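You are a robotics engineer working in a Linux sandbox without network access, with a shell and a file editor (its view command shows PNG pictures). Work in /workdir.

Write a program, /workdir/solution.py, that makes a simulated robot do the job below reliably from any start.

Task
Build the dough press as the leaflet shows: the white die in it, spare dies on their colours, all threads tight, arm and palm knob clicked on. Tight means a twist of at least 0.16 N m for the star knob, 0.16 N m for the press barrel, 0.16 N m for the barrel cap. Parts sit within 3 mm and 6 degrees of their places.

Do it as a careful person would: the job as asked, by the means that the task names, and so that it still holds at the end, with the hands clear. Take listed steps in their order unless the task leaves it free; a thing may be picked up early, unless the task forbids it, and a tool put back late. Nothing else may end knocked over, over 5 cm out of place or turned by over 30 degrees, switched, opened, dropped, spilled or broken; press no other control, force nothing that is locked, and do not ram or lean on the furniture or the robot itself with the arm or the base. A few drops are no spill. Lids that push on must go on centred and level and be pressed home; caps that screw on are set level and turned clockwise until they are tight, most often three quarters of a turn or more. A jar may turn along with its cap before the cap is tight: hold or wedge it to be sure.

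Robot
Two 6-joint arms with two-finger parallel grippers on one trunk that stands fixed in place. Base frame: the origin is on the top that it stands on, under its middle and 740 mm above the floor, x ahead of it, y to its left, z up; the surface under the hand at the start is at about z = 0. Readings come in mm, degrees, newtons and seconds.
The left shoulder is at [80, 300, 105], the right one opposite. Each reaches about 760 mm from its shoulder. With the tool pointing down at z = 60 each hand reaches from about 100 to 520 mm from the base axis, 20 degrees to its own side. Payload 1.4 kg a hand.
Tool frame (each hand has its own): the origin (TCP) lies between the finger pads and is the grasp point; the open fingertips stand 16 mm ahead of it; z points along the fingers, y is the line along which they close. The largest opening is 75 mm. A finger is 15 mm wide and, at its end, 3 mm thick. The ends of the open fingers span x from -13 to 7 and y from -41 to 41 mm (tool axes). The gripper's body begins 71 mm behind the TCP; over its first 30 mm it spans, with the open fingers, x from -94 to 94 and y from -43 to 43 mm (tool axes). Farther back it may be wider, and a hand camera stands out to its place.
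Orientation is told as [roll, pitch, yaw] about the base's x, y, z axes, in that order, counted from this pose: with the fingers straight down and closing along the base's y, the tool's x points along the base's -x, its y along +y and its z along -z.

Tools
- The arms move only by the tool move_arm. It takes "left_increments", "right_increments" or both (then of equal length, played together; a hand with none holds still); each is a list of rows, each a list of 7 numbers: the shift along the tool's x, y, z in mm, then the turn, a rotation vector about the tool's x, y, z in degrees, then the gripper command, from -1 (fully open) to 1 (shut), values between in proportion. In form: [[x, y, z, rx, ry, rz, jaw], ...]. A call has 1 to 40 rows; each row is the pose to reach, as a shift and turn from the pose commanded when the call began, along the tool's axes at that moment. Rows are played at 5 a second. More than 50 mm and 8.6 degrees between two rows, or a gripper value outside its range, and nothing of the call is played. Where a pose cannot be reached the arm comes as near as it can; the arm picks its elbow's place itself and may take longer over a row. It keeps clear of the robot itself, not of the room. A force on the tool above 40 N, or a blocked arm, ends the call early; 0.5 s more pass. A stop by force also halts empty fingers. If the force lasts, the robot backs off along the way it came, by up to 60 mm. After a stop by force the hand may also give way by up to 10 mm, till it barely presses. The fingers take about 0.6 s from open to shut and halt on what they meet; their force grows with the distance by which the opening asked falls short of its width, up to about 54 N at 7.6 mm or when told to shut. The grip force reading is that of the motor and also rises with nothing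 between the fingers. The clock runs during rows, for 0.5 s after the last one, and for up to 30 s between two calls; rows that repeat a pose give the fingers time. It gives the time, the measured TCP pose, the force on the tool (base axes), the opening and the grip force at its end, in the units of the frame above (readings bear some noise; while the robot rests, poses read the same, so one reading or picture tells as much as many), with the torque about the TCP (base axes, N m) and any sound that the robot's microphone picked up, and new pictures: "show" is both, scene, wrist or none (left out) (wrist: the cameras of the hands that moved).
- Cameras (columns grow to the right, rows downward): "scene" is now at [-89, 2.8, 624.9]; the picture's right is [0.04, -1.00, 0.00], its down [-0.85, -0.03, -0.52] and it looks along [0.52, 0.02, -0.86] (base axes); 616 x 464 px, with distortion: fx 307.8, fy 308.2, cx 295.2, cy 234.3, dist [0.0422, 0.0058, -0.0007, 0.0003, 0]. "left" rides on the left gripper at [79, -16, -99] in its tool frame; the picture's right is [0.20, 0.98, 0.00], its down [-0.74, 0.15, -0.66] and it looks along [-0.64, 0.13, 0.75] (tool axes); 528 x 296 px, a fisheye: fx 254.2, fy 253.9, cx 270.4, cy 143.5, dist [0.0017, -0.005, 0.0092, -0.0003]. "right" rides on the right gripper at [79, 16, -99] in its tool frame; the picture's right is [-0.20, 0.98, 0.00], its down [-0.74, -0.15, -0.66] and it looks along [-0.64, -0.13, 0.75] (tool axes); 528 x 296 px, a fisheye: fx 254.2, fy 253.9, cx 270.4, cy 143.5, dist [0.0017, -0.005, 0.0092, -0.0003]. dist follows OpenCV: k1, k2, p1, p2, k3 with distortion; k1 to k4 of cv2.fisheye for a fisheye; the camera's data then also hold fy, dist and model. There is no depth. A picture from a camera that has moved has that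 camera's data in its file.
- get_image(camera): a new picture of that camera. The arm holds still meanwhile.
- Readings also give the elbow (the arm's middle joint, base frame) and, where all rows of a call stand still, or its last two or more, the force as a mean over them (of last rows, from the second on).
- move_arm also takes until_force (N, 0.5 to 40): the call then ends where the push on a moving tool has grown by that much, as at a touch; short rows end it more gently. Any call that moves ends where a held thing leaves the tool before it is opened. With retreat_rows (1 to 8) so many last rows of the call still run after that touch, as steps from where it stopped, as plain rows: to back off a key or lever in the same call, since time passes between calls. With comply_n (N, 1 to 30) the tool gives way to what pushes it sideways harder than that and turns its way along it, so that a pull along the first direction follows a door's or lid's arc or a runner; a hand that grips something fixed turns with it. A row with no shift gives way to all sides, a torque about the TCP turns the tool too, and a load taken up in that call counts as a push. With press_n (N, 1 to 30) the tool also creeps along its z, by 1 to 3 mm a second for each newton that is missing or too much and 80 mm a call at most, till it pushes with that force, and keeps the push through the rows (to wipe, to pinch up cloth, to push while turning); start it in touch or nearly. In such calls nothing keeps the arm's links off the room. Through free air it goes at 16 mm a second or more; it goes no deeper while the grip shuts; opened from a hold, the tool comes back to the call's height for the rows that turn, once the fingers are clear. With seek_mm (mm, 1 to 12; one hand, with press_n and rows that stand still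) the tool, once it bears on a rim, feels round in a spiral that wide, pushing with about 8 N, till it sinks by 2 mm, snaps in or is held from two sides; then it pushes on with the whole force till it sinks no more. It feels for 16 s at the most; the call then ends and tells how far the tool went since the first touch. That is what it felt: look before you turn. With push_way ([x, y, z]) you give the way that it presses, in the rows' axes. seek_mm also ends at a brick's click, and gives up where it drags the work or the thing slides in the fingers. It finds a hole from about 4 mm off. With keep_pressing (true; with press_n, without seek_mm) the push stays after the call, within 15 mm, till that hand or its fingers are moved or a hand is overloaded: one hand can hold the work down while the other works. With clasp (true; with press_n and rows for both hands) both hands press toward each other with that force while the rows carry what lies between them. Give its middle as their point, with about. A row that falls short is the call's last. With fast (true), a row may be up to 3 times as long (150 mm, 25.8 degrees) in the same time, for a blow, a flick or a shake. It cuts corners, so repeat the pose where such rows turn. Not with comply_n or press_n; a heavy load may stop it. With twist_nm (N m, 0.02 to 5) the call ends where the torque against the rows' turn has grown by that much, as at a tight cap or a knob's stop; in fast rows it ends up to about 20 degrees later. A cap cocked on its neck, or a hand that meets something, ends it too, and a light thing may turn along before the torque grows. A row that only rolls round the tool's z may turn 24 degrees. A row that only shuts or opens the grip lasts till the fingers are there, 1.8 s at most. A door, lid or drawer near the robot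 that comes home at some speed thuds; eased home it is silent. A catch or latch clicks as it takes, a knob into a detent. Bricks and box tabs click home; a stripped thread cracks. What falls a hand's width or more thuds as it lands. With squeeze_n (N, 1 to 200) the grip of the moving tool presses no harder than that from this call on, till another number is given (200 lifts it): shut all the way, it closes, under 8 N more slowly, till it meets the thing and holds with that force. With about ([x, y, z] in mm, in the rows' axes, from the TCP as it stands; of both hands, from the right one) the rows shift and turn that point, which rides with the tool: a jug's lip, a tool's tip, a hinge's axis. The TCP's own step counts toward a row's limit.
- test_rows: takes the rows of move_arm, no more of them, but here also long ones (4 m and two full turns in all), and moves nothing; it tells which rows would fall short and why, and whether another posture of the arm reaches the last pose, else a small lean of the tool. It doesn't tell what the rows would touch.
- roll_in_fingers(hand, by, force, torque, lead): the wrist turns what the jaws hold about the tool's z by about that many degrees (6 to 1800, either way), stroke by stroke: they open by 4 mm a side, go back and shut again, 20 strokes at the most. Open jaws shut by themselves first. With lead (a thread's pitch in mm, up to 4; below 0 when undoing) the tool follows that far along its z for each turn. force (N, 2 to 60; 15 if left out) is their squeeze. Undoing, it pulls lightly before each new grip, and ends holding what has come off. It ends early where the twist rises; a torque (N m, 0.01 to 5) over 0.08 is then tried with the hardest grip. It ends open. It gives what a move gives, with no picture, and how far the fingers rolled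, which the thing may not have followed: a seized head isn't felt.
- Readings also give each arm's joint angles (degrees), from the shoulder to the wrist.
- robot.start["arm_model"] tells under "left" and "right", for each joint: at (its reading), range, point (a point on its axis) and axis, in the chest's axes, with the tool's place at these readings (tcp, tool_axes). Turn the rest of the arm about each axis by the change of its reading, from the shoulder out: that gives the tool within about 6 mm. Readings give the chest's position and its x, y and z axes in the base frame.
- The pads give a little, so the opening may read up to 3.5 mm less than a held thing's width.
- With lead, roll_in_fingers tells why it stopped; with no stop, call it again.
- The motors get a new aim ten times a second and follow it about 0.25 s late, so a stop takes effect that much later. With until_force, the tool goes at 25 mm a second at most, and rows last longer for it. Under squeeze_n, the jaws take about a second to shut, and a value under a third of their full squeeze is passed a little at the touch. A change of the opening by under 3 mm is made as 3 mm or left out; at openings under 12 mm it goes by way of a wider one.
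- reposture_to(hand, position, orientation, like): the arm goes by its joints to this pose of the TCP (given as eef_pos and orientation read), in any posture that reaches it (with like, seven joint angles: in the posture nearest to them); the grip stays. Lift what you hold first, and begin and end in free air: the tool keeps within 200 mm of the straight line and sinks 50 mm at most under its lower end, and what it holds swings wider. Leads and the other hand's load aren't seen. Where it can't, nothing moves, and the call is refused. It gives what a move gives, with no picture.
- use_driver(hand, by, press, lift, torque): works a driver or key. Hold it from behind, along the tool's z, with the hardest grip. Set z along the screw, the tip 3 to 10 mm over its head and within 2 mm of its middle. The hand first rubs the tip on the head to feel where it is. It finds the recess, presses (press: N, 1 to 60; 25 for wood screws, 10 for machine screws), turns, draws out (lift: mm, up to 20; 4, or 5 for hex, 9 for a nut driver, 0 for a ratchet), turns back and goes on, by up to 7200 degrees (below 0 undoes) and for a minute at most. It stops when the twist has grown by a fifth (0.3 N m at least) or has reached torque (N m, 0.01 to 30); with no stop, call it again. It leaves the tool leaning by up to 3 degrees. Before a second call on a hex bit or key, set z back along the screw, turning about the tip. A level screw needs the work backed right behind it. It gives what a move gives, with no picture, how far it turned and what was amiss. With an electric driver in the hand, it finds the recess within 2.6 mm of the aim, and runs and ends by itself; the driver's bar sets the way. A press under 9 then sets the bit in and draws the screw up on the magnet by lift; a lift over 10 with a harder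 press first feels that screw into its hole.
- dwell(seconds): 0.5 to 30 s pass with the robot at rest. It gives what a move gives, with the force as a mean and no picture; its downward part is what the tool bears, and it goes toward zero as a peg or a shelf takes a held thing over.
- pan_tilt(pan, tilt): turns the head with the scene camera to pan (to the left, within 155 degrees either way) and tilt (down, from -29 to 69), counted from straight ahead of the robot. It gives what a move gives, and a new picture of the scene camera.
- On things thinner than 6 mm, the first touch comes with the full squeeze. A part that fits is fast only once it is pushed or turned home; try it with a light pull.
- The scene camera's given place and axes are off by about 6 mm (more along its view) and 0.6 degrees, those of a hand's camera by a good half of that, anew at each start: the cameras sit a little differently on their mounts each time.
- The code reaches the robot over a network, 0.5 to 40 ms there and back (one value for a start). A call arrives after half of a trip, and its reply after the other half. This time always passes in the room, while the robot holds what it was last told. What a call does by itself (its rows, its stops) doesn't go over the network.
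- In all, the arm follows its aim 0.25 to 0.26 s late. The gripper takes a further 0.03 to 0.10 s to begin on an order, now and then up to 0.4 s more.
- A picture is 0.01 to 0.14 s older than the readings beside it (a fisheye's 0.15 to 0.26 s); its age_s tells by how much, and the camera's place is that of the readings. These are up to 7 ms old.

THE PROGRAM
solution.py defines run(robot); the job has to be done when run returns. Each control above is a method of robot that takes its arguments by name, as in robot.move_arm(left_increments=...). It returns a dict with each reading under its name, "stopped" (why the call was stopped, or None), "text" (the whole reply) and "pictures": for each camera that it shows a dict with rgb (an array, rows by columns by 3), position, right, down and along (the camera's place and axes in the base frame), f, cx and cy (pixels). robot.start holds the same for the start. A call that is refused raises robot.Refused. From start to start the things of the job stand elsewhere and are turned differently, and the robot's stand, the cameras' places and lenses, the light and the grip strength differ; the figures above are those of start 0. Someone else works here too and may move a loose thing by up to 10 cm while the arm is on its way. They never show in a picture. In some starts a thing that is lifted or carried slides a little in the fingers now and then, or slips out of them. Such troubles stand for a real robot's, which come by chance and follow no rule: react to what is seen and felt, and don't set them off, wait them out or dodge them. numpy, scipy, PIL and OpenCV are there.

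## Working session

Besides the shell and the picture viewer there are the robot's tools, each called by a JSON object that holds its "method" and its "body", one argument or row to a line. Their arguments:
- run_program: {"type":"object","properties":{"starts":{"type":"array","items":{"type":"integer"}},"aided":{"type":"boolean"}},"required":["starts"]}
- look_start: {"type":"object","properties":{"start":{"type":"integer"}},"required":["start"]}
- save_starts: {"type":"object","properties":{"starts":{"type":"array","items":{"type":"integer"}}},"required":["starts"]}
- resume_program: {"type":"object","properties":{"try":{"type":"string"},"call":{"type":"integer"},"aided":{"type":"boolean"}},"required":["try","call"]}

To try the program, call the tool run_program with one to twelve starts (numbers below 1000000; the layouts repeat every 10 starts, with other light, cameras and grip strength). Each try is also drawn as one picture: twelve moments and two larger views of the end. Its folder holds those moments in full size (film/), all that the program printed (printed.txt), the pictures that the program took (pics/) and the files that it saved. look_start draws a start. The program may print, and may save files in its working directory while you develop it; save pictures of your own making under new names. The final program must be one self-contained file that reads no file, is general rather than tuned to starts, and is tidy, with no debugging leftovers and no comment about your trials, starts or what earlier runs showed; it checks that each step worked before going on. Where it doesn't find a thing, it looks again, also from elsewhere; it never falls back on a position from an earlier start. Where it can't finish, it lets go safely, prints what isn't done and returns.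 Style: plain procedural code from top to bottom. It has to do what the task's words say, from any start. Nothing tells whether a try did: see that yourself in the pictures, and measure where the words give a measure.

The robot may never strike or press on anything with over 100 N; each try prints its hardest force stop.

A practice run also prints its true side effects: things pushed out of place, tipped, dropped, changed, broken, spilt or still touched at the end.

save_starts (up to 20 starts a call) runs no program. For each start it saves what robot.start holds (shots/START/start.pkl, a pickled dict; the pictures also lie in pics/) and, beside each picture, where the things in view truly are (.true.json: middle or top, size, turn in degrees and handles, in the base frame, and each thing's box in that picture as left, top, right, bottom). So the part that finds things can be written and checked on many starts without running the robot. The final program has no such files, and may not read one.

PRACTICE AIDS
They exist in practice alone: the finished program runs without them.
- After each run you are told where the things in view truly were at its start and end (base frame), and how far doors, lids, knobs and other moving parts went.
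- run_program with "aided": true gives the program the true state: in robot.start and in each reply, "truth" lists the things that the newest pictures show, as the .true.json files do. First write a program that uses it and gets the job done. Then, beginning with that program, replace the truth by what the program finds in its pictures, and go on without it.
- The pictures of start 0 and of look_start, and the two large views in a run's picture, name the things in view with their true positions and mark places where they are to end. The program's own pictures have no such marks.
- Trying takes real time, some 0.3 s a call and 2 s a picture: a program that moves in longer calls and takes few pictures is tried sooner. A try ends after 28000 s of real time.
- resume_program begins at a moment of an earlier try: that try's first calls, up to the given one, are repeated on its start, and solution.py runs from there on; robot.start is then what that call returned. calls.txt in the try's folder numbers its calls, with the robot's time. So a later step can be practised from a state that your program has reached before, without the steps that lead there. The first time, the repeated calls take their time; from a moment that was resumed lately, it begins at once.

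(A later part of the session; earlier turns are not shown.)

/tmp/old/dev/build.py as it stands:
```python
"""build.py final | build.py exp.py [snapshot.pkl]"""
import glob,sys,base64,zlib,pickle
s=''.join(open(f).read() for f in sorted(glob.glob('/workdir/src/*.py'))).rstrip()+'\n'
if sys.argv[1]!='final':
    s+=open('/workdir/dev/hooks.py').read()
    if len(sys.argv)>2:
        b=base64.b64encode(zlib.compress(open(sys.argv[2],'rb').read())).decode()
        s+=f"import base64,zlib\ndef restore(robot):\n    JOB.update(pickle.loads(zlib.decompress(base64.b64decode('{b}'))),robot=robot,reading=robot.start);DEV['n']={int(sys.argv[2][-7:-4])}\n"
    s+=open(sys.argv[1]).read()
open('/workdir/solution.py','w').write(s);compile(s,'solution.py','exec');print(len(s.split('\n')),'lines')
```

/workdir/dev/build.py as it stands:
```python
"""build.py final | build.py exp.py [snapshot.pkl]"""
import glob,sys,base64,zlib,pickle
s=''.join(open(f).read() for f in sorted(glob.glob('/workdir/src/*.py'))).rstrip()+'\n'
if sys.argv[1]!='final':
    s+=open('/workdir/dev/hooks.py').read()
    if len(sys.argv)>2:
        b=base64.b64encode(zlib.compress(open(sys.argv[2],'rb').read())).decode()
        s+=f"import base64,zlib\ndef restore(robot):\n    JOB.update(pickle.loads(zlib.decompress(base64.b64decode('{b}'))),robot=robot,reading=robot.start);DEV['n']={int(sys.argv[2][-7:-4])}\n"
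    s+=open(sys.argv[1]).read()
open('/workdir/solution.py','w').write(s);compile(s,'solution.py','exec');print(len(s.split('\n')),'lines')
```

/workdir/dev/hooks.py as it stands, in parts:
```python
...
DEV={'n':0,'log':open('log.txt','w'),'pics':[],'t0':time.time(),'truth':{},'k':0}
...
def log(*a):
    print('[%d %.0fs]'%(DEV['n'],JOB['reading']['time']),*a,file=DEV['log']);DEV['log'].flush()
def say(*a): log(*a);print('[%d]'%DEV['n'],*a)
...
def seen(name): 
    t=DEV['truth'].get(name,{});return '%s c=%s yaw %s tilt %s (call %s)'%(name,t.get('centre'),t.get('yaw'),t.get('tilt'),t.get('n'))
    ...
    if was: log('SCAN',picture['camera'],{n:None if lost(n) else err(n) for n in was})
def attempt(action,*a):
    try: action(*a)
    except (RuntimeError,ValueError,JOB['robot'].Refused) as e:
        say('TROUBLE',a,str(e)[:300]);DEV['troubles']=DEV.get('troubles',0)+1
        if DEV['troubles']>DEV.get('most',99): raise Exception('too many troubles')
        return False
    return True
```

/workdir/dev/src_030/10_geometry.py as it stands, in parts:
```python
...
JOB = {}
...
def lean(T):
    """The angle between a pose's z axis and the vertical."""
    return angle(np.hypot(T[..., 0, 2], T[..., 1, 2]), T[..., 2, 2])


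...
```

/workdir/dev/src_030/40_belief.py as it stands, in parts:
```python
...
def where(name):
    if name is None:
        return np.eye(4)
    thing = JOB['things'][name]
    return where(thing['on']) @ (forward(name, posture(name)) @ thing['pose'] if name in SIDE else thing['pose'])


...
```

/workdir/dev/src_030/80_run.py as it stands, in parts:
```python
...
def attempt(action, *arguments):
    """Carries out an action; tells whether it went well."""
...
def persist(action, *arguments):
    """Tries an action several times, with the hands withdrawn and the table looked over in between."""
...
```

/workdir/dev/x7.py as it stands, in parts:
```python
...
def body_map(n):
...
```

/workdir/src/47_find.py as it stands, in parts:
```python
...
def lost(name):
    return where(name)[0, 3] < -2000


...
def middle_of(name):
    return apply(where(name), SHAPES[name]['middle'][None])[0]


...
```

```bash
cd /workdir/dev; cat x7.py; cat x8.py; ls ../runs ../runs/other; grep -h "TROUBLE\|RESULT\|got it" ../runs/02[3-6]*/printed.txt ../runs/other/02[5-6]*/printed.txt 2>/dev/null | cut -c1-140 | head -70
```

```text
DEV['rng']=np.random.default_rng(int(time.time()*1000)%100000)
_act2=act
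def act(control,**k):
    h=DEV.get('drop')
    if h and control=='move_arm' and len(k.get(h+'_increments',[]))>6:
        rows=np.array(k[h+'_increments']);r=int(DEV['rng'].integers(1,5));DEV['drop']=None
        rows=rows[:r+4];rows[r:,6]=max(-1,1-(JOB[h]['held width']+14)/37.5);k[h+'_increments']=rows.tolist()
        log('DROP at row',r,(forward(h,JOB[h]['command'])@twist(rows[r,:6]))[:3,3])
        reply=dict(_act2(control,**k));reply['stopped']='dropped';reply[h+'_opening']=0.0;return reply
    return _act2(control,**k)
def seat_of(name):
    parent,seat=STEPS[name][:2];return (where('stand') if parent=='stand' else seat_of(parent))@seat
def body_map(n):
    rng=DEV['rng'];out=[]
    for hand in SIDE:
        park(hand);T0=forward(hand,JOB[hand]['command']);k=0
        for _ in range(200000):
            q=np.array([rng.uniform(-95,125),rng.uniform(-50,10),rng.uniform(115,165),rng.uniform(-10,83),rng.uniform(35,145),rng.uniform(-112,112)])
            T=forward(hand,q)
            if not 15<T[2,3]<150 or T[2,2]>-.4 or slack(hand,q)<1: continue
            c,r=arm_balls(hand,q,60)
            g=min((distance(POLE,c)-r).min(),(norm(c[LINKS:,None]-c[None,:4],axis=-1)-r[:4]-r[LINKS:,None]).min(),(distance(BASES[hand],c[LINKS:])-r[LINKS:]).min())
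            if not -5<g<15 or (c[:,2]-r).min()<0: continue
            way=rng.normal(size=6)*(8,2,2,5,5,10)+(0,22,-28,0,0,0);way[0]-=10*(q[0]>45)
            Q=q+np.linspace(1,0,26)[:,None]*way;lead=np.linspace(JOB[hand]['command'],Q[0],12)[1:-1];Q=np.r_[lead,Q]
            if slack(hand,Q[10:]).min()<1: continue
            rows=np.c_[untwist(inv(T0)@forward(hand,Q)),np.full(len(Q),-.6)]
            try: t=JOB['robot'].test_rows(**{hand+'_increments':rows.tolist()})['text']
            except JOB['robot'].Refused as e: log('refused',str(e)[:200]);continue
            out.append((hand,Q,t));k+=1
            if k>=n: break
    pickle.dump(out,open('out.pkl','wb'))
def drop_it(name):
    hand=bring(name);DEV['drop']=hand;line_up(name,hand)
def recover(name):
    hand=bring(name);costs=seating_costs(hand,name,inv(JOB['things'][name]['pose'])[None])[0]
    say('RECOVERED',name,hand,'cost %.0f'%costs.min())
    if name=='cleaning pin': return fit_part(name)
    line_up(name,hand);say('  over seat: lean %.0f'%lean(where(name)),middle_of(name),seen(name));put_aside(hand)
def few(n,action,name):
    for tries in range(n):
        JOB['tries']=tries
        if attempt(action,name): JOB['tries']=0;return True
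        for hand in 2*sorted(SIDE,key=lambda hand:bool(load_of(hand))): attempt(withdraw,hand)
        attempt(survey)
    JOB['tries']=0
@guarded
def run(robot):
    JOB.update(robot=robot, reading=robot.start)
    start_belief()
    for hand in SIDE: spot(hand, take_in(hand, robot.start['pictures'][hand]))
    picture = take_in('scene', robot.start['pictures']['scene'])
    for names in (FIXTURES[:1], FIXTURES): scan(picture, names)
    persist(survey);body_map(22)
    all(persist(calibrate, hand) for hand in ('right', 'left'))
    gone=set()
    for name in ('cleaning pin','star knob','plunger','barrel cap','palm knob','drip cup','barrel','palm knob','star knob'):
        if JOB['reading']['time']>1350: break
        if name in gone: continue
        snapshot(name);few(1,drop_it,name);DEV['drop']=None;t=DEV['truth'].get(name,{})
        say('LANDED',seen(name),'believed',None if lost(name) else (middle_of(name),round(lean(where(name)))))
        if t.get('tilt',0)>130:
            gone.add(name);c=np.array(t['centre'],float);h='left' if c[1]>0 else 'right';park(other_hand(h))
            for b in (None,h+' camera'):
                if watch(h,c,[name],b,200): look(h)
            continue
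        if not few(2,recover,name): gone.add(name);say('NOT RECOVERED',seen(name))
        for hand in SIDE:
            if load_of(hand) and not attempt(put_aside,hand): lose(load_of(hand)[0]);set_jaws(hand,75)
def run(robot):
    JOB.update(robot=robot, reading=robot.start)
    for hand in SIDE:
        T0=read_pose(hand)
        base=forward(hand,[0,65,45,70,90,0])
        for dx in range(-24,100,4):
            T=shift(dx)@base
            r=robot.test_rows(**{hand+'_increments':[list(untwist(inv(T0)@T))+[-1]]})
            if 'fall short' in r['text']: print(hand,dx,inverse(hand,T).round(),r['text'][:200]);break
../runs:
002_start1
003_start3
004_start3
005_start15
005_start3
006_start20
007_start21
007_start22
007_start23
007_start24
007_start25
008_start26
008_start27
008_start28
008_start29
009_start10
010_start10
010_start11
010_start13
010_start17
011_start11
012_start11
013_start11
014_start11
015_start11
016_start11
017_start34
017_start36
019_start200
019_start201
019_start202
019_start203
020_start0
021_start210
021_start211
021_start213
021_start214
022_start220
022_start221
022_start223
022_start224
023_start230
023_start235
023_start237
023_start238
024_start245
024_start247
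024_start248
024_start249
027_start255
027_start256
027_start257
027_start258
028_start260
028_start263
028_start265
028_start268
030_start275
030_start276
030_start285
030_start286
other

../runs/other:
025_start247
025_start248
025_start249
026_start247
026_start249
029_start0
[23] TROUBLE ('cleaning pin',) the cleaning pin slipped out of the fingers
[94] TROUBLE ('star knob',) the star knob slipped out of the fingers
[142] TROUBLE ('plunger',) the plunger slipped out of the fingers
[175] TROUBLE ('barrel cap',) the right arm stopped: a pose was out of reach
[210] TROUBLE ('palm knob',) the palm knob slipped out of the fingers
[245] TROUBLE ('drip cup',) the drip cup slipped out of the fingers
[253] TROUBLE ('drip cup',) found no grip for the drip cup
[260] TROUBLE ('drip cup',) found no grip for the drip cup
[275] TROUBLE ('barrel',) the barrel slipped out of the fingers
[303] TROUBLE ('palm knob',) found no clear way for the right arm
[340] TROUBLE ('star knob',) the star knob slipped out of the fingers
[24] TROUBLE ('cleaning pin',) the cleaning pin slipped out of the fingers
[33] TROUBLE ('cleaning pin',) found no grip for the cleaning pin
[40] TROUBLE ('cleaning pin',) found no grip for the cleaning pin
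[53] TROUBLE ('star knob',) the star knob slipped out of the fingers
[81] TROUBLE ('plunger',) the left arm stopped: a pose was out of reach
[82] TROUBLE ('left',) it found no way there; nothing moved
[135] TROUBLE ('barrel cap',) the barrel cap slipped out of the fingers
[170] TROUBLE ('palm knob',) the palm knob slipped out of the fingers
[200] TROUBLE ('drip cup',) found no grip for the drip cup
[213] TROUBLE ('drip cup',) the left arm stopped: a pose was out of reach
[224] TROUBLE ('drip cup',) found no grip for the drip cup
[236] TROUBLE ('barrel',) the right arm stopped: a pose was out of reach
[250] TROUBLE ('barrel',) the right arm stopped: a pose was out of reach
[263] TROUBLE ('barrel',) the right arm stopped: a pose was out of reach
[280] TROUBLE ('palm knob',) the palm knob slipped out of the fingers
[309] TROUBLE ('palm knob',) the left arm stopped: a pose was out of reach
[310] TROUBLE ('right',) the right arm stopped: a pose was out of reach
[325] TROUBLE ('palm knob',) the left arm stopped: a pose was out of reach
[326] TROUBLE ('right',) the right arm stopped: a pose was out of reach
[351] TROUBLE ('star knob',) the star knob slipped out of the fingers
[371] TROUBLE ('star knob',) the star knob is not to be found
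[397] TROUBLE ('star knob',) the left arm stopped: a pose was out of reach
[25] TROUBLE ('cleaning pin',) the cleaning pin slipped out of the fingers
[41] TROUBLE ('cleaning pin',) missed the cleaning pin
[61] TROUBLE ('cleaning pin',) missed the cleaning pin
[91] TROUBLE ('star knob',) the star knob slipped out of the fingers
[127] TROUBLE ('plunger',) found no grip for the plunger
[134] TROUBLE ('plunger',) found no grip for the plunger
[141] TROUBLE ('plunger',) found no grip for the plunger
[166] TROUBLE ('barrel cap',) the barrel cap is not to be found
[203] TROUBLE ('barrel cap',) the barrel cap is not to be found
[283] TROUBLE ('barrel cap',) the left arm stopped: a pose was out of reach
[295] TROUBLE ('palm knob',) the right arm stopped: a pose was out of reach
[356] TROUBLE ('drip cup',) the drip cup slipped out of the fingers
[364] TROUBLE ('drip cup',) found no grip for the drip cup
[405] TROUBLE ('drip cup',) found no grip for the drip cup
[420] TROUBLE ('barrel',) the barrel slipped out of the fingers
[438] TROUBLE ('barrel',) the barrel is not to be found
[455] TROUBLE ('barrel',) the barrel is not to be found
[23] TROUBLE ('cleaning pin',) the cleaning pin slipped out of the fingers
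[85] TROUBLE ('star knob',) the star knob is not to be found
[115] TROUBLE ('star knob',) the star knob is not to be found
[181] TROUBLE ('star knob',) found no grip for the star knob
[194] TROUBLE ('plunger',) the plunger slipped out of the fingers
[208] TROUBLE ('plunger',) found no grip for the plunger
[215] TROUBLE ('plunger',) found no grip for the plunger
[228] TROUBLE ('barrel cap',) the barrel cap slipped out of the fingers
[264] TROUBLE ('palm knob',) the palm knob slipped out of the fingers
[291] TROUBLE ('palm knob',) the palm knob cannot be seated with this grip
[325] TROUBLE ('drip cup',) the drip cup slipped out of the fingers
[363] TROUBLE ('barrel',) the barrel slipped out of the fingers
[399] TROUBLE ('palm knob',) the palm knob slipped out of the fingers
[56] TROUBLE ('red die',) the red die is not in its place
[65] TROUBLE ('red die',) found no grip for the red die
[67] TROUBLE ('red die',) found no grip for the red die
[78] TROUBLE ('red die',) found no grip for the red die
[83] TROUBLE ('red die',) found no grip for the red die
[94] TROUBLE ('red die',) found no grip for the red die
[16] TROUBLE ('left',) the left hand does not see the stand where it was
```

```bash
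cd /workdir/dev; python3 - <<'EOF'
s=open('x7.py').read()
a=s.index('def body_map');b=s.index('def drop_it');s=s[:a]+s[b:]
s=s.replace("persist(survey);body_map(22)","persist(survey)")
s=s.replace("for name in ('cleaning pin','star knob','plunger','barrel cap','palm knob','drip cup','barrel','palm knob','star knob'):",
 "extra=list(DEV['rng'].permutation(['star knob','barrel cap','palm knob','barrel']))\n    for name in map(str,('plunger','press arm','plunger','red die','plunger','press arm',extra[0],'plunger','yellow die','press arm',extra[1],'plunger',extra[2],extra[3])):")
s=s.replace(">1350",">1300").replace("few(2,recover,name)","few(3,recover,name)")
s=s.replace("say('  over seat: lean %.0f'%lean(where(name)),middle_of(name),seen(name));","log('  over seat: lean %.0f'%lean(where(name)),middle_of(name),seen(name));")
s=s.replace("say('LANDED',seen(name),'believed',None if lost(name) else (middle_of(name),round(lean(where(name)))))","say('LANDED',name,t.get('centre'),t.get('tilt'),'| believed',None if lost(name) else (middle_of(name).round(),round(lean(where(name)))))")
s=s.replace("def few(n,action,name):","""def attempt(action,*a):
    try: action(*a)
    except (RuntimeError,ValueError,JOB['robot'].Refused) as e:
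        (log if 'slipped' in str(e) and action is drop_it else say)('TROUBLE',str(e)[:100]);return False
    return True
def few(n,action,name):""")
open('x9.py','w').write(s)
EOF
python3 build.py x9.py; tail -n 32 x9.py
```

```text
2223 lines
    return True
def few(n,action,name):
    for tries in range(n):
        JOB['tries']=tries
        if attempt(action,name): JOB['tries']=0;return True
        for hand in 2*sorted(SIDE,key=lambda hand:bool(load_of(hand))): attempt(withdraw,hand)
        attempt(survey)
    JOB['tries']=0
@guarded
def run(robot):
    JOB.update(robot=robot, reading=robot.start)
    start_belief()
    for hand in SIDE: spot(hand, take_in(hand, robot.start['pictures'][hand]))
    picture = take_in('scene', robot.start['pictures']['scene'])
    for names in (FIXTURES[:1], FIXTURES): scan(picture, names)
    persist(survey)
    all(persist(calibrate, hand) for hand in ('right', 'left'))
    gone=set()
    extra=list(DEV['rng'].permutation(['star knob','barrel cap','palm knob','barrel']))
    for name in map(str,('plunger','press arm','plunger','red die','plunger','press arm',extra[0],'plunger','yellow die','press arm',extra[1],'plunger',extra[2],extra[3])):
        if JOB['reading']['time']>1300: break
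        if name in gone: continue
        snapshot(name);few(1,drop_it,name);DEV['drop']=None;t=DEV['truth'].get(name,{})
        say('LANDED',name,t.get('centre'),t.get('tilt'),'| believed',None if lost(name) else (middle_of(name).round(),round(lean(where(name)))))
        if t.get('tilt',0)>130:
            gone.add(name);c=np.array(t['centre'],float);h='left' if c[1]>0 else 'right';park(other_hand(h))
            for b in (None,h+' camera'):
                if watch(h,c,[name],b,200): look(h)
            continue
        if not few(3,recover,name): gone.add(name);say('NOT RECOVERED',seen(name))
        for hand in SIDE:
            if load_of(hand) and not attempt(put_aside,hand): lose(load_of(hand)[0]);set_jaws(hand,75)
```

{"method": "run_program", "body": {
  "starts": [291,294,297,299],
  "aided": true
}}

```text
start 291: the program ran to its end; ended at 1472 s after 630 calls; force stops 0; side effects: press plunger was dropped, not set down; picture: runs/031_start291/film.png
truly, at the start (base frame, mm): dough press stand middle [233.0, 76.0, 60.0], turned -90.0 degrees; green press die middle [274.0, 502.0, 14.0], turned 163.0 degrees; white press die middle [361.0, 187.0, 6.0], turned -29.0 degrees; red press die middle [349.0, 378.0, 14.0], turned 107.0 degrees; blue press die middle [508.0, 375.0, 7.0], turned -45.0 degrees; yellow press die middle [260.0, 379.0, 14.0], turned -180.0 degrees; steel drip cup middle [417.0, 588.0, 17.0], turned 47.0 degrees; cleaning pin middle [183.0, 297.0, 39.0], turned -180.0 degrees; press plunger middle [368.0, -33.0, 58.0], turned -30.0 degrees; press arm middle [283.0, -128.0, 18.0], turned -13.0 degrees; star knob middle [1.0, -123.0, 10.0], turned 173.0 degrees; press barrel middle [398.0, -435.0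, 29.0], turned -47.0 degrees; barrel cap middle [159.0, -403.0, 8.0], turned -2.0 degrees; palm knob middle [92.0, -57.0, 17.0], turned -101.0 degrees; die board middle [260.0, 379.0, 15.0], turned -90.0 degrees; press parts board middle [260.0, -206.0, 4.0], turned -90.0 degrees
truly, at the end (base frame, mm): dough press stand middle [233.0, 76.0, 60.0], turned -90.0 degrees; green press die middle [274.0, 502.0, 14.0], turned 163.0 degrees; white press die middle [387.0, 158.0, 6.0], turned -25.0 degrees; red press die middle [347.0, 410.0, 14.0], turned 116.0 degrees; blue press die middle [502.0, 381.0, 6.0], turned -30.0 degrees; yellow press die middle [320.0, 339.0, 14.0], turned 50.0 degrees; steel drip cup middle [417.0, 588.0, 17.0], turned 47.0 degrees; cleaning pin middle [183.0, 297.0, 39.0], turned -180.0 degrees; press plunger middle [394.0, 152.0, 18.0], turned -166.0 degrees; press arm middle [240.0, -188.0, 18.0], turned -59.0 degrees; star knob middle [111.0, -191.0, 10.0], turned -135.0 degrees; press barrel middle [348.0, -259.0, 51.0], turned -150.0 degrees; barrel cap middle [159.0, -403.0, 8.0], turned -2.0 degrees; palm knob middle [92.0, -57.0, 17.0], turned -101.0 degrees
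[39] LANDED plunger [367.0, -29.0, 58.0] 0 | believed None
[63] RECOVERED plunger left cost 0
[92] LANDED press arm [282.0, -127.0, 18.0] 0 | believed (array([ 283., -128.,   18.]), 0)
[106] RECOVERED press arm left cost 1
[133] LANDED plunger [398.0, -95.0, 15.0] 100 | believed (array([ 384., -460.,   27.]), 92)
[195] RECOVERED plunger left cost 5
[222] LANDED red die [347.0, 378.0, 14.0] 0 | believed (array([347., 377.,  14.]), 0)
[233] RECOVERED red die left cost 2
[260] LANDED plunger [294.0, 251.0, 18.0] 96 | believed (array([294., 250.,  18.]), 102)
[289] RECOVERED plunger left cost 5
[318] LANDED press arm [271.0, -145.0, 18.0] 0 | believed (array([ 272., -146.,   18.]), 0)
[331] RECOVERED press arm left cost 1
[360] LANDED star knob [111.0, -191.0, 10.0] 180 | believed (array([ 109., -189.,    9.]), 0)
[383] LANDED plunger [307.0, 261.0, 18.0] 96 | believed (array([309., 263.,  18.]), 98)
[412] RECOVERED plunger left cost 3
[439] LANDED yellow die [320.0, 339.0, 14.0] 180 | believed (array([320., 338.,  14.]), 0)
[460] LANDED press arm [292.0, -97.0, 35.0] 15 | believed (array([ 300., -100.,   23.]), 13)
[477] RECOVERED press arm left cost 1
[509] LANDED barrel [388.0, -449.0, 29.0] 93 | believed (array([ 389., -449.,   28.]), 92)
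[520] RECOVERED barrel right cost 0
[554] LANDED plunger [375.0, 161.0, 19.0] 95 | believed None
[578] TROUBLE the plunger slipped out of the fingers
[609] TROUBLE the plunger is not to be found
[624] TROUBLE the plunger is not to be found
[630] NOT RECOVERED plunger c=[394.0, 152.0, 18.0] yaw -166.0 tilt 95 (call 630)
[630] real 2241 s, sim 1472 s, cpu 579 s

start 294: the program ran to its end; ended at 1866 s after 633 calls; force stops 0; side effects: none; picture: runs/031_start294/film.png
truly, at the start (base frame, mm): dough press stand middle [285.0, 93.0, 60.0], turned -94.0 degrees; green press die middle [521.0, 532.0, 6.0], turned 6.0 degrees; white press die middle [422.0, 181.0, 6.0], turned 116.0 degrees; red press die middle [453.0, 400.0, 10.0], turned 170.0 degrees; blue press die middle [306.0, 479.0, 14.0], turned -99.0 degrees; yellow press die middle [310.0, 379.0, 14.0], turned -180.0 degrees; steel drip cup middle [230.0, 439.0, 25.0], turned -180.0 degrees; cleaning pin middle [233.0, 297.0, 39.0], turned -180.0 degrees; press plunger middle [155.0, -258.0, 58.0], turned -173.0 degrees; press arm middle [480.0, -382.0, 10.0], turned -179.0 degrees; star knob middle [263.0, -404.0, 10.0], turned -126.0 degrees; press barrel middle [391.0, -122.0, 37.0], turned 73.0 degrees; barrel cap middle [203.0, -162.0, 16.0], turned 148.0 degrees; palm knob middle [500.0, -193.0, 17.0], turned -153.0 degrees; die board middle [310.0, 379.0, 15.0], turned -90.0 degrees; press parts board middle [319.0, -202.0, 4.0], turned -90.0 degrees
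truly, at the end (base frame, mm): dough press stand middle [285.0, 93.0, 60.0], turned -94.0 degrees; green press die middle [521.0, 532.0, 6.0], turned 6.0 degrees; white press die middle [422.0, 181.0, 6.0], turned 116.0 degrees; red press die middle [124.0, 96.0, 6.0], turned 75.0 degrees; blue press die middle [306.0, 479.0, 14.0], turned -99.0 degrees; yellow press die middle [405.0, 416.0, 14.0], turned 172.0 degrees; steel drip cup middle [230.0, 439.0, 25.0], turned 180.0 degrees; cleaning pin middle [233.0, 297.0, 39.0], turned 180.0 degrees; press plunger middle [215.0, -8.0, 90.0], turned -152.0 degrees; press arm middle [210.0, -27.0, 27.0], turned -86.0 degrees; star knob middle [164.0, -139.0, 10.0], turned -18.0 degrees; press barrel middle [396.0, -124.0, 37.0], turned -2.0 degrees; barrel cap middle [244.0, -121.0, 16.0], turned -177.0 degrees; palm knob middle [500.0, -193.0, 17.0], turned -153.0 degrees
[38] LANDED plunger [164.0, -263.0, 58.0] 0 | believed (array([ 165., -264.,   57.]), 1)
[49] RECOVERED plunger left cost 0
[95] LANDED press arm [215.0, -29.0, 28.0] 9 | believed None
[101] TROUBLE found no grip for the press arm
[113] TROUBLE found no grip for the press arm
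[133] TROUBLE the press arm is not to be found
[139] NOT RECOVERED press arm c=[215.0, -29.0, 28.0] yaw -89.0 tilt 9 (call 139)
[158] LANDED plunger [306.0, -237.0, 66.0] 0 | believed None
[186] RECOVERED plunger left cost 0
[218] LANDED red die [459.0, 382.0, 6.0] 0 | believed (array([477., 371.,   6.]), 0)
[229] RECOVERED red die left cost 3
[257] LANDED plunger [279.0, -160.0, 66.0] 0 | believed None
[263] TROUBLE found no grip for the plunger
[295] RECOVERED plunger left cost 0
[323] LANDED barrel cap [279.0, -112.0, 16.0] 0 | believed (array([ 278., -125.,   16.]), 0)
[338] RECOVERED barrel cap left cost 2
[366] LANDED plunger [272.0, -79.0, 35.0] 85 | believed (array([284., -95.,  19.]), 86)
[379] RECOVERED plunger right cost 1
[411] LANDED yellow die [325.0, 370.0, 14.0] 0 | believed (array([342., 361.,  14.]), 1)
[422] RECOVERED yellow die left cost 1
[468] LANDED star knob [164.0, -139.0, 10.0] 180 | believed (array([ 159., -147.,    9.]), 0)
[491] LANDED plunger [215.0, -8.0, 90.0] 13 | believed (array([500., 205.,  15.]), 100)
[506] TROUBLE the left arm stopped: a pose was out of reach
[598] TROUBLE found no grip for the plunger
[627] TROUBLE the plunger is not to be found
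[633] NOT RECOVERED plunger c=[215.0, -8.0, 90.0] yaw -152.0 tilt 13 (call 633)
[633] real 2886 s, sim 1866 s, cpu 972 s

start 297: the program ran to its end; ended at 477 s after 256 calls; force stops 0; side effects: none; picture: runs/031_start297/film.png
truly, at the start (base frame, mm): dough press stand middle [212.0, 98.0, 60.0], turned -86.0 degrees; green press die middle [298.0, 314.0, 14.0], turned -1.0 degrees; white press die middle [340.0, 379.0, 14.0], turned 180.0 degrees; red press die middle [259.0, 484.0, 14.0], turned 94.0 degrees; blue press die middle [369.0, 550.0, 6.0], turned -37.0 degrees; yellow press die middle [260.0, 379.0, 14.0], turned 180.0 degrees; steel drip cup middle [464.0, 396.0, 17.0], turned 133.0 degrees; cleaning pin middle [183.0, 297.0, 39.0], turned 180.0 degrees; press plunger middle [206.0, -102.0, 66.0], turned -106.0 degrees; press arm middle [355.0, -142.0, 18.0], turned 64.0 degrees; star knob middle [247.0, -309.0, 18.0], turned -160.0 degrees; press barrel middle [448.0, -379.0, 29.0], turned 121.0 degrees; barrel cap middle [90.0, -145.0, 8.0], turned -179.0 degrees; palm knob middle [157.0, -317.0, 25.0], turned -160.0 degrees; press parts board middle [260.0, -206.0, 4.0], turned -90.0 degrees; die board middle [260.0, 379.0, 15.0], turned -90.0 degrees
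truly, at the end (base frame, mm): dough press stand middle [212.0, 98.0, 60.0], turned -86.0 degrees; green press die middle [301.0, 308.0, 14.0], turned -2.0 degrees; white press die middle [340.0, 379.0, 14.0], turned -180.0 degrees; red press die middle [379.0, 299.0, 14.0], turned 83.0 degrees; blue press die middle [369.0, 550.0, 6.0], turned -37.0 degrees; yellow press die middle [262.0, 380.0, 14.0], turned 180.0 degrees; steel drip cup middle [464.0, 396.0, 17.0], turned 133.0 degrees; cleaning pin middle [183.0, 297.0, 39.0], turned -180.0 degrees; press plunger middle [348.0, -155.0, 66.0], turned -54.0 degrees; press arm middle [368.0, 31.0, 10.0], turned -90.0 degrees; star knob middle [241.0, -305.0, 18.0], turned -159.0 degrees; press barrel middle [448.0, -379.0, 29.0], turned 121.0 degrees; barrel cap middle [90.0, -145.0, 8.0], turned -179.0 degrees; palm knob middle [151.0, -315.0, 25.0], turned -159.0 degrees
[40] LANDED plunger [248.0, -155.0, 23.0] 100 | believed (array([ 247., -158.,   22.]), 101)
[71] RECOVERED plunger right cost 0
[116] LANDED press arm [340.0, -160.0, 18.0] 0 | believed (array([ 339., -160.,   18.]), 1)
[129] RECOVERED press arm left cost 3
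[164] LANDED plunger [322.0, -81.0, 19.0] 104 | believed (array([324., -82.,  19.]), 106)
[195] RECOVERED plunger right cost 0
[224] LANDED red die [298.0, 348.0, 21.0] 21 | believed (array([300., 349.,  14.]), 0)
[237] RECOVERED red die left cost 3
[242] TROUBLE found no place for the red die
[250] RECOVERED red die left cost 1000
[250] TROUBLE found no place for the red die
[252] RECOVERED red die left cost 1000
[252] TROUBLE found no place for the red die
[254] NOT RECOVERED red die c=[317.0, 305.0, 526.0] yaw -102.0 tilt 96 (call 254)
[254] TROUBLE found no place for the red die
[256] Traceback (most recent call last):
  File "solution.py", line 2114, in run
    try: f(robot)
         ~^^^^^^^
  File "solution.py", line 2222, in run
    if load_of(hand) and not attempt(put_aside,hand): lose(load_of(hand)[0]);set_jaws(hand,75)
                                                                             ~~~~~~~~^^^^^^^^^
  File "solution.py", line 1292, in set_jaws
    return play(hand, [JOB[hand]['command']], squeeze_n=squeeze)[hand + '_opening']
           ~~~~^^^^^^^^^^^^^^^^^^^^^^^^^^^^^^^^^^^^^^^^^^^^^^^^^
  File "solution.py", line 1202, in play
    raise RuntimeError('the %s arm stopped: %s' % (hand, halted))
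RuntimeError: the left arm stopped: stopped in row 1 (left hand): the arm was blocked; the commanded pose is now the measured one

[256] real 736 s, sim 477 s, cpu 132 s

start 299: the program ran to its end; ended at 1201 s after 570 calls; force stops 1, the hardest at 55 N; side effects: none; picture: runs/031_start299/film.png
truly, at the start (base frame, mm): dough press stand middle [295.0, 87.0, 60.0], turned -90.0 degrees; green press die middle [395.0, 380.0, 14.0], turned 148.0 degrees; white press die middle [484.0, 347.0, 6.0], turned -8.0 degrees; red press die middle [380.0, 262.0, 14.0], turned 87.0 degrees; blue press die middle [573.0, 349.0, 6.0], turned -129.0 degrees; yellow press die middle [310.0, 379.0, 14.0], turned -180.0 degrees; steel drip cup middle [380.0, 534.0, 17.0], turned -20.0 degrees; cleaning pin middle [233.0, 297.0, 39.0], turned -180.0 degrees; press plunger middle [205.0, -330.0, 66.0], turned -153.0 degrees; press arm middle [424.0, -163.0, 18.0], turned -84.0 degrees; star knob middle [138.0, -15.0, 10.0], turned -107.0 degrees; press barrel middle [201.0, -110.0, 36.0], turned 118.0 degrees; barrel cap middle [426.0, -8.0, 8.0], turned 98.0 degrees; palm knob middle [495.0, -372.0, 17.0], turned 77.0 degrees; die board middle [310.0, 379.0, 15.0], turned -90.0 degrees; press parts board middle [315.0, -206.0, 4.0], turned -87.0 degrees
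truly, at the end (base frame, mm): dough press stand middle [295.0, 87.0, 60.0], turned -90.0 degrees; green press die middle [395.0, 380.0, 14.0], turned 148.0 degrees; white press die middle [484.0, 347.0, 6.0], turned -8.0 degrees; red press die middle [142.0, 87.0, 6.0], turned 48.0 degrees; blue press die middle [573.0, 349.0, 6.0], turned -129.0 degrees; yellow press die middle [322.0, 291.0, 14.0], turned 136.0 degrees; steel drip cup middle [380.0, 534.0, 17.0], turned -20.0 degrees; cleaning pin middle [233.0, 297.0, 39.0], turned 180.0 degrees; press plunger middle [227.0, -239.0, 23.0], turned 152.0 degrees; press arm middle [312.0, -165.0, 18.0], turned -60.0 degrees; star knob middle [406.0, 292.0, 18.0], turned -29.0 degrees; press barrel middle [429.0, 206.0, 43.0], turned -6.0 degrees; barrel cap middle [309.0, 411.0, 16.0], turned 172.0 degrees; palm knob middle [408.0, -261.0, 25.0], turned 98.0 degrees; die board middle [310.0, 379.0, 15.0], turned -90.0 degrees; green checked napkin middle [602.0, 498.0, 20.0], its own corners [[612.0, 514.0, 1.0], [508.0, 565.0, 1.0], [529.0, 412.0, 1.0], [682.0, 430.0, 11.0]], 27% lying open
[56] LANDED plunger [297.0, -185.0, 66.0] 0 | believed None
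[80] RECOVERED plunger left cost 0
[107] LANDED press arm [422.0, -157.0, 18.0] 0 | believed (array([ 422., -157.,   18.]), 1)
[120] RECOVERED press arm left cost 1
[149] LANDED plunger [379.0, -198.0, 32.0] 89 | believed (array([ 387., -201.,   23.]), 90)
[152] TROUBLE found no grip for the plunger
[160] TROUBLE found no grip for the plunger
[209] TROUBLE the right arm stopped: stopped in row 8 (right hand): the force on the tool passed its limit at 55 N
[216] NOT RECOVERED plunger c=[227.0, -239.0, 23.0] yaw 152.0 tilt 100 (call 216)
[234] LANDED red die [377.0, 261.0, 14.0] 0 | believed (array([377., 262.,  14.]), 2)
[245] RECOVERED red die left cost 2
[274] LANDED press arm [382.0, -213.0, 18.0] 0 | believed (array([ 383., -213.,   18.]), 1)
[289] RECOVERED press arm left cost 1
[317] LANDED star knob [178.0, -13.0, 10.0] 0 | believed (array([179., -12.,   9.]), 0)
[330] RECOVERED star knob left cost 1
[357] LANDED yellow die [320.0, 357.0, 14.0] 0 | believed (array([320., 358.,  14.]), 0)
[368] RECOVERED yellow die left cost 2
[397] LANDED press arm [399.0, -130.0, 18.0] 0 | believed (array([ 399., -129.,   18.]), 1)
[412] RECOVERED press arm left cost 1
[441] LANDED palm knob [499.0, -373.0, 17.0] 0 | believed (array([ 500., -373.,   17.]), 0)
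[452] RECOVERED palm knob right cost 3
[486] LANDED barrel [190.0, -2.0, 28.0] 93 | believed (array([191.,  -1.,  28.]), 92)
[513] RECOVERED barrel left cost 0
[545] LANDED barrel cap [437.0, -4.0, 8.0] 0 | believed (array([438.,  -3.,   8.]), 0)
[558] RECOVERED barrel cap left cost 0
[570] real 1744 s, sim 1201 s, cpu 403 s
```

```bash
cd /workdir/dev; cat r12.py; F="grep -v agree\|spot.stand\|withdraw\|survey\|..pan_\|body_cost\|..test\|repo"; awk -F'[][ ]' '$2>=545 && $2<=600' ../runs/031_start291/log.txt | $F | cut -c1-190 | head -70
```

```text
from r8 import *
import lib
s,n,name=int(sys.argv[1]),int(sys.argv[2]),sys.argv[3]
pic,T=loadv(s,n);t=T[name];print(t)
print('belief',middle_of(name),lean(where(name)),'sd',np.sqrt(np.diag(relative(name,pic['camera'])[2])))
f=match(name,pic,0);print('match',f and (f['match'],f['amount'],f['strain'],apply(where(pic['camera'])@f['pose'],SHAPES[name]['middle'][None])[0]))
lose(name)
F=sightings(name,pic,*tints_of(pic,['stand']*fallen(name)))
eye=where(pic['camera']);ims=[]
for f in sorted(F,key=lambda f:-f['merit'])[:8]:
    P=eye@f['pose'];print('%.2f m %.2f n %d'%(f['merit'],f['match'],f['amount']),apply(P,SHAPES[name]['middle'][None])[0],P[:3,2])
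    ims.append(crop(pic,f,380))
while len(ims)%4: ims.append(ims[0]*0)
cv2.imwrite('/tmp/a.png',np.vstack([np.hstack(ims[k:k+4]) for k in range(0,len(ims),4)]))
[545 1123s]    move l 1 {'fast': False, 'squeeze_n': 200} [293.2 290.8  97.1] e [ 11. -36. 142.  35. 109.  24.] F [-0.7, 3.1, 0.2] [-0.04, -0.06, -0.11] op 8.7 
[545 1123s] << grasp plunger left . True
[546 1125s]    move l 5 {'fast': False} [293.5 288.9 127. ] e [ 12. -36. 135.  42. 109.  25.] F [-3.6, 3.6, -5.8] [-0.02, -0.04, -0.1] op 8.7 
[546 1125s] >> line_up plunger left
[546 1125s] DROP at row 3 [324.9 185.6 229. ]
[547 1128s]    move l 7 {'fast': True} [294.8  85.4 287.3] e [ 43. -12.  85.  63.  97.  12.] F [-1.7, 1.7, -5.5] [-0.01, -0.11, 0.08] op 22.8 
[547 1128s] TROUBLE the plunger slipped out of the fingers
[549 1129s]    move l 1 {'fast': False} [293.4  88.3 286.1] e [ 43. -12.  85.  64.  96.  12.] F [-0.6, -0.6, -1.6] [-0.02, -0.02, 0.03] op 0.0 
[550 1130s]    move l 1 {'fast': False, 'squeeze_n': 200} [293.6  88.  286.1] e [ 43. -12.  85.  64.  96.  12.] F [-0.5, -0.2, -1.5] [0.0, -0.05, 0.01] op 17.9 
[551 1133s]    move l 8 {'fast': True} [334.2 300.6 525.2] e [  1. -37.  95.  16.  93.   4.] F [0.8, -2.3, 4.3] [-0.09, 0.12, 0.07] op 17.9 
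[552 1134s] SCAN scene camera {'plunger': None}
[553 1143s] SCAN scene camera {'plunger': None}
[554 1150s] SCAN scene camera {'plunger': None}
[554 1150s] LANDED plunger [375.0, 161.0, 19.0] 95 | believed None
[555 1159s] SCAN scene camera {'plunger': None}
[556 1169s] SCAN scene camera {'plunger': None}
[557 1175s] SCAN scene camera {'plunger': None}
[557 1175s] >> watch right . .
[559 1187s]    move r 14 {'fast': True} [398.  -38.9 135.2] e [35. 32. 61. 73. 86. 19.] F [-7.5, -5.9, -4.6] [0.0, -0.07, 0.03] op 72.6 
[559 1187s] << watch right . . True
[560 1187s] SCAN right camera {'plunger': [2.0, 9.0]}
[560 1187s] >> look_closely plunger
[561 1194s]    move r 11 {'fast': True} [ 354.1 -300.8  512.7] e [ -1. -35.  95.  14.  87.   1.] F [-0.3, -0.2, 4.9] [0.02, 0.14, 0.07] op 72.6 
[561 1194s] >> watch left . .
[563 1198s]    move l 14 {'fast': True} [360.7 171.8 112.5] e [19. 24. 79. 79. 85.  8.] F [-7.0, 2.7, -3.6] [0.07, -0.08, -0.09] op 74.5 
[563 1198s] << watch left . . True
[564 1198s] SCAN left camera {'plunger': None}
[564 1198s] << look_closely plunger False
[564 1198s] >> plan plunger
[565 1207s]    move l 11 {'fast': True} [336.6 302.1 523.1] e [  1. -37.  94.  17.  92.   4.] F [-0.3, -1.8, 4.0] [-0.06, 0.08, -0.02] op 74.5 
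[566 1207s] << plan plunger ('right', 62, 9.8, None)
[566 1207s] >> grasp plunger right .
[568 1213s]    move r 17 {'fast': True} [387.1 119.   51.8] e [ 49.  43.  64.  48.  66. -55.] F [-7.3, -7.3, -1.6] [-0.08, 0.0, -0.07] op 72.6 
[569 1213s] spot plunger right True m 0.76 n 152 s 5.3 d [-4.7 -5.7  3.3 -0.2 -0.8  0. ] err [-1.2  4.1 -0.2] tilt 92/95
[570 1216s]    move r 8 {'fast': True} [383.7 111.   56.1] e [ 49.  42.  65.  49.  66. -55.] F [1.0, 0.6, 2.9] [-0.12, 0.06, -0.09] op 72.6 
[571 1216s] spot plunger right True m 0.73 n 152 s 0.9 d [-0.   0.3  0.8  0.1 -0.2  0. ] err [-0.9  3.5 -0. ] tilt 92/95
[572 1217s]    move r 3 {'fast': False} [381.4 119.2  47.6] e [ 49.  43.  64.  48.  67. -54.] F [-6.5, -7.7, -1.5] [-0.02, 0.07, 0.09] op 65.7 
[573 1219s]    move r 6 {'fast': False} [383.5 130.1  32. ] e [ 50.  46.  63.  46.  67. -54.] F [-8.2, -9.4, -0.9] [-0.03, 0.11, 0.08] op 65.7 
[574 1220s]    move r 4 {'fast': False} [384.1 130.4  28.1] e [ 50.  46.  63.  46.  68. -54.] F [-0.3, -2.3, 2.0] [0.02, 0.04, 0.09] op 65.7 
[575 1221s]    move r 2 {'fast': False} [382.5 128.9  25.6] e [ 50.  46.  64.  46.  67. -53.] F [5.5, 5.0, 2.3] [-0.13, -0.04, 0.02] op 65.7 
[576 1222s]    move r 2 {'fast': False} [382.5 129.4  26. ] e [ 50.  46.  64.  45.  67. -53.] F [-3.4, -3.4, -2.8] [-0.01, -0.09, -0.09] op 65.7 
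[577 1223s]    move r 1 {'fast': False, 'squeeze_n': 200} [382.7 130.6  27.3] e [ 50.  46.  64.  46.  67. -54.] F [-3.2, -3.2, 1.6] [0.05, -0.03, -0.06] op 8.7 
[577 1223s] << grasp plunger right . True
[578 1226s]    move r 5 {'fast': False} [384.7 133.8  61.6] e [ 50.  46.  56.  52.  67. -54.] F [-0.5, 0.3, 0.6] [-0.04, -0.01, -0.01] op 0.0 stopped in row 5 (right hand): the held thing le
[578 1226s] TROUBLE the plunger slipped out of the fingers
[580 1227s]    move r 1 {'fast': False} [384.7 134.   61.6] e [ 50.  46.  56.  52.  67. -54.] F [-3.1, -2.6, -1.3] [-0.02, 0.01, -0.03] op 0.0 
[581 1228s]    move r 1 {'fast': False, 'squeeze_n': 200} [384.2 134.3  61.5] e [ 50.  46.  56.  52.  67. -54.] F [-3.2, -3.3, -1.0] [-0.01, -0.02, 0.0] op 17.9 
[582 1231s]    move r 14 {'fast': True} [ 349.7 -301.8  518.4] e [ -2. -36.  95.  14.  86.   0.] F [0.2, 0.7, 4.8] [-0.06, 0.13, 0.06] op 17.9 
[583 1232s] SCAN scene camera {'plunger': None}
[584 1242s] SCAN scene camera {'plunger': None}
[585 1248s] SCAN scene camera {'plunger': None}
[586 1256s] SCAN scene camera {'plunger': None}
[587 1265s] SCAN scene camera {'plunger': None}
[588 1272s] SCAN scene camera {'plunger': None}
[588 1272s] >> watch left . .
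[590 1283s]    move l 14 {'fast': True} [434.   56.2 134. ] e [26. 14. 93. 41. 85. 73.] F [-6.7, 4.5, -3.6] [0.06, -0.14, 0.0] op 74.5 
[590 1283s] << watch left . . True
[591 1283s] SCAN left camera {'plunger': None}
[591 1283s] >> watch left . .
[592 1292s]    move l 12 {'fast': True} [433.2 325.5 124.7] e [-25.  16. 101.  47.  45.  41.] F [1.1, 0.3, 2.7] [0.09, 0.04, 0.01] op 74.5 
[592 1292s] << watch left . . True
[593 1292s] SCAN left camera {'plunger': None}
[593 1292s] >> watch left . .
[594 1298s]    move l 8 {'fast': True} [263.8 274.6 151.9] e [ -7. -12. 110.  79.  85.  54.] F [3.0, 2.9, 3.1] [-0.05, -0.06, -0.03] op 74.5 
[594 1298s] << watch left . . True
[595 1298s] SCAN left camera {'plunger': None}
[595 1298s] >> watch left . .
[596 1305s]    move l 8 {'fast': True} [273.9 130.  194.6] e [  7.   1. 107.  78.  43.  50.] F [-6.7, 0.7, -2.0] [0.12, 0.09, 0.05] op 74.5 
[596 1305s] << watch left . . True
[597 1305s] SCAN left camera {'plunger': None}
```

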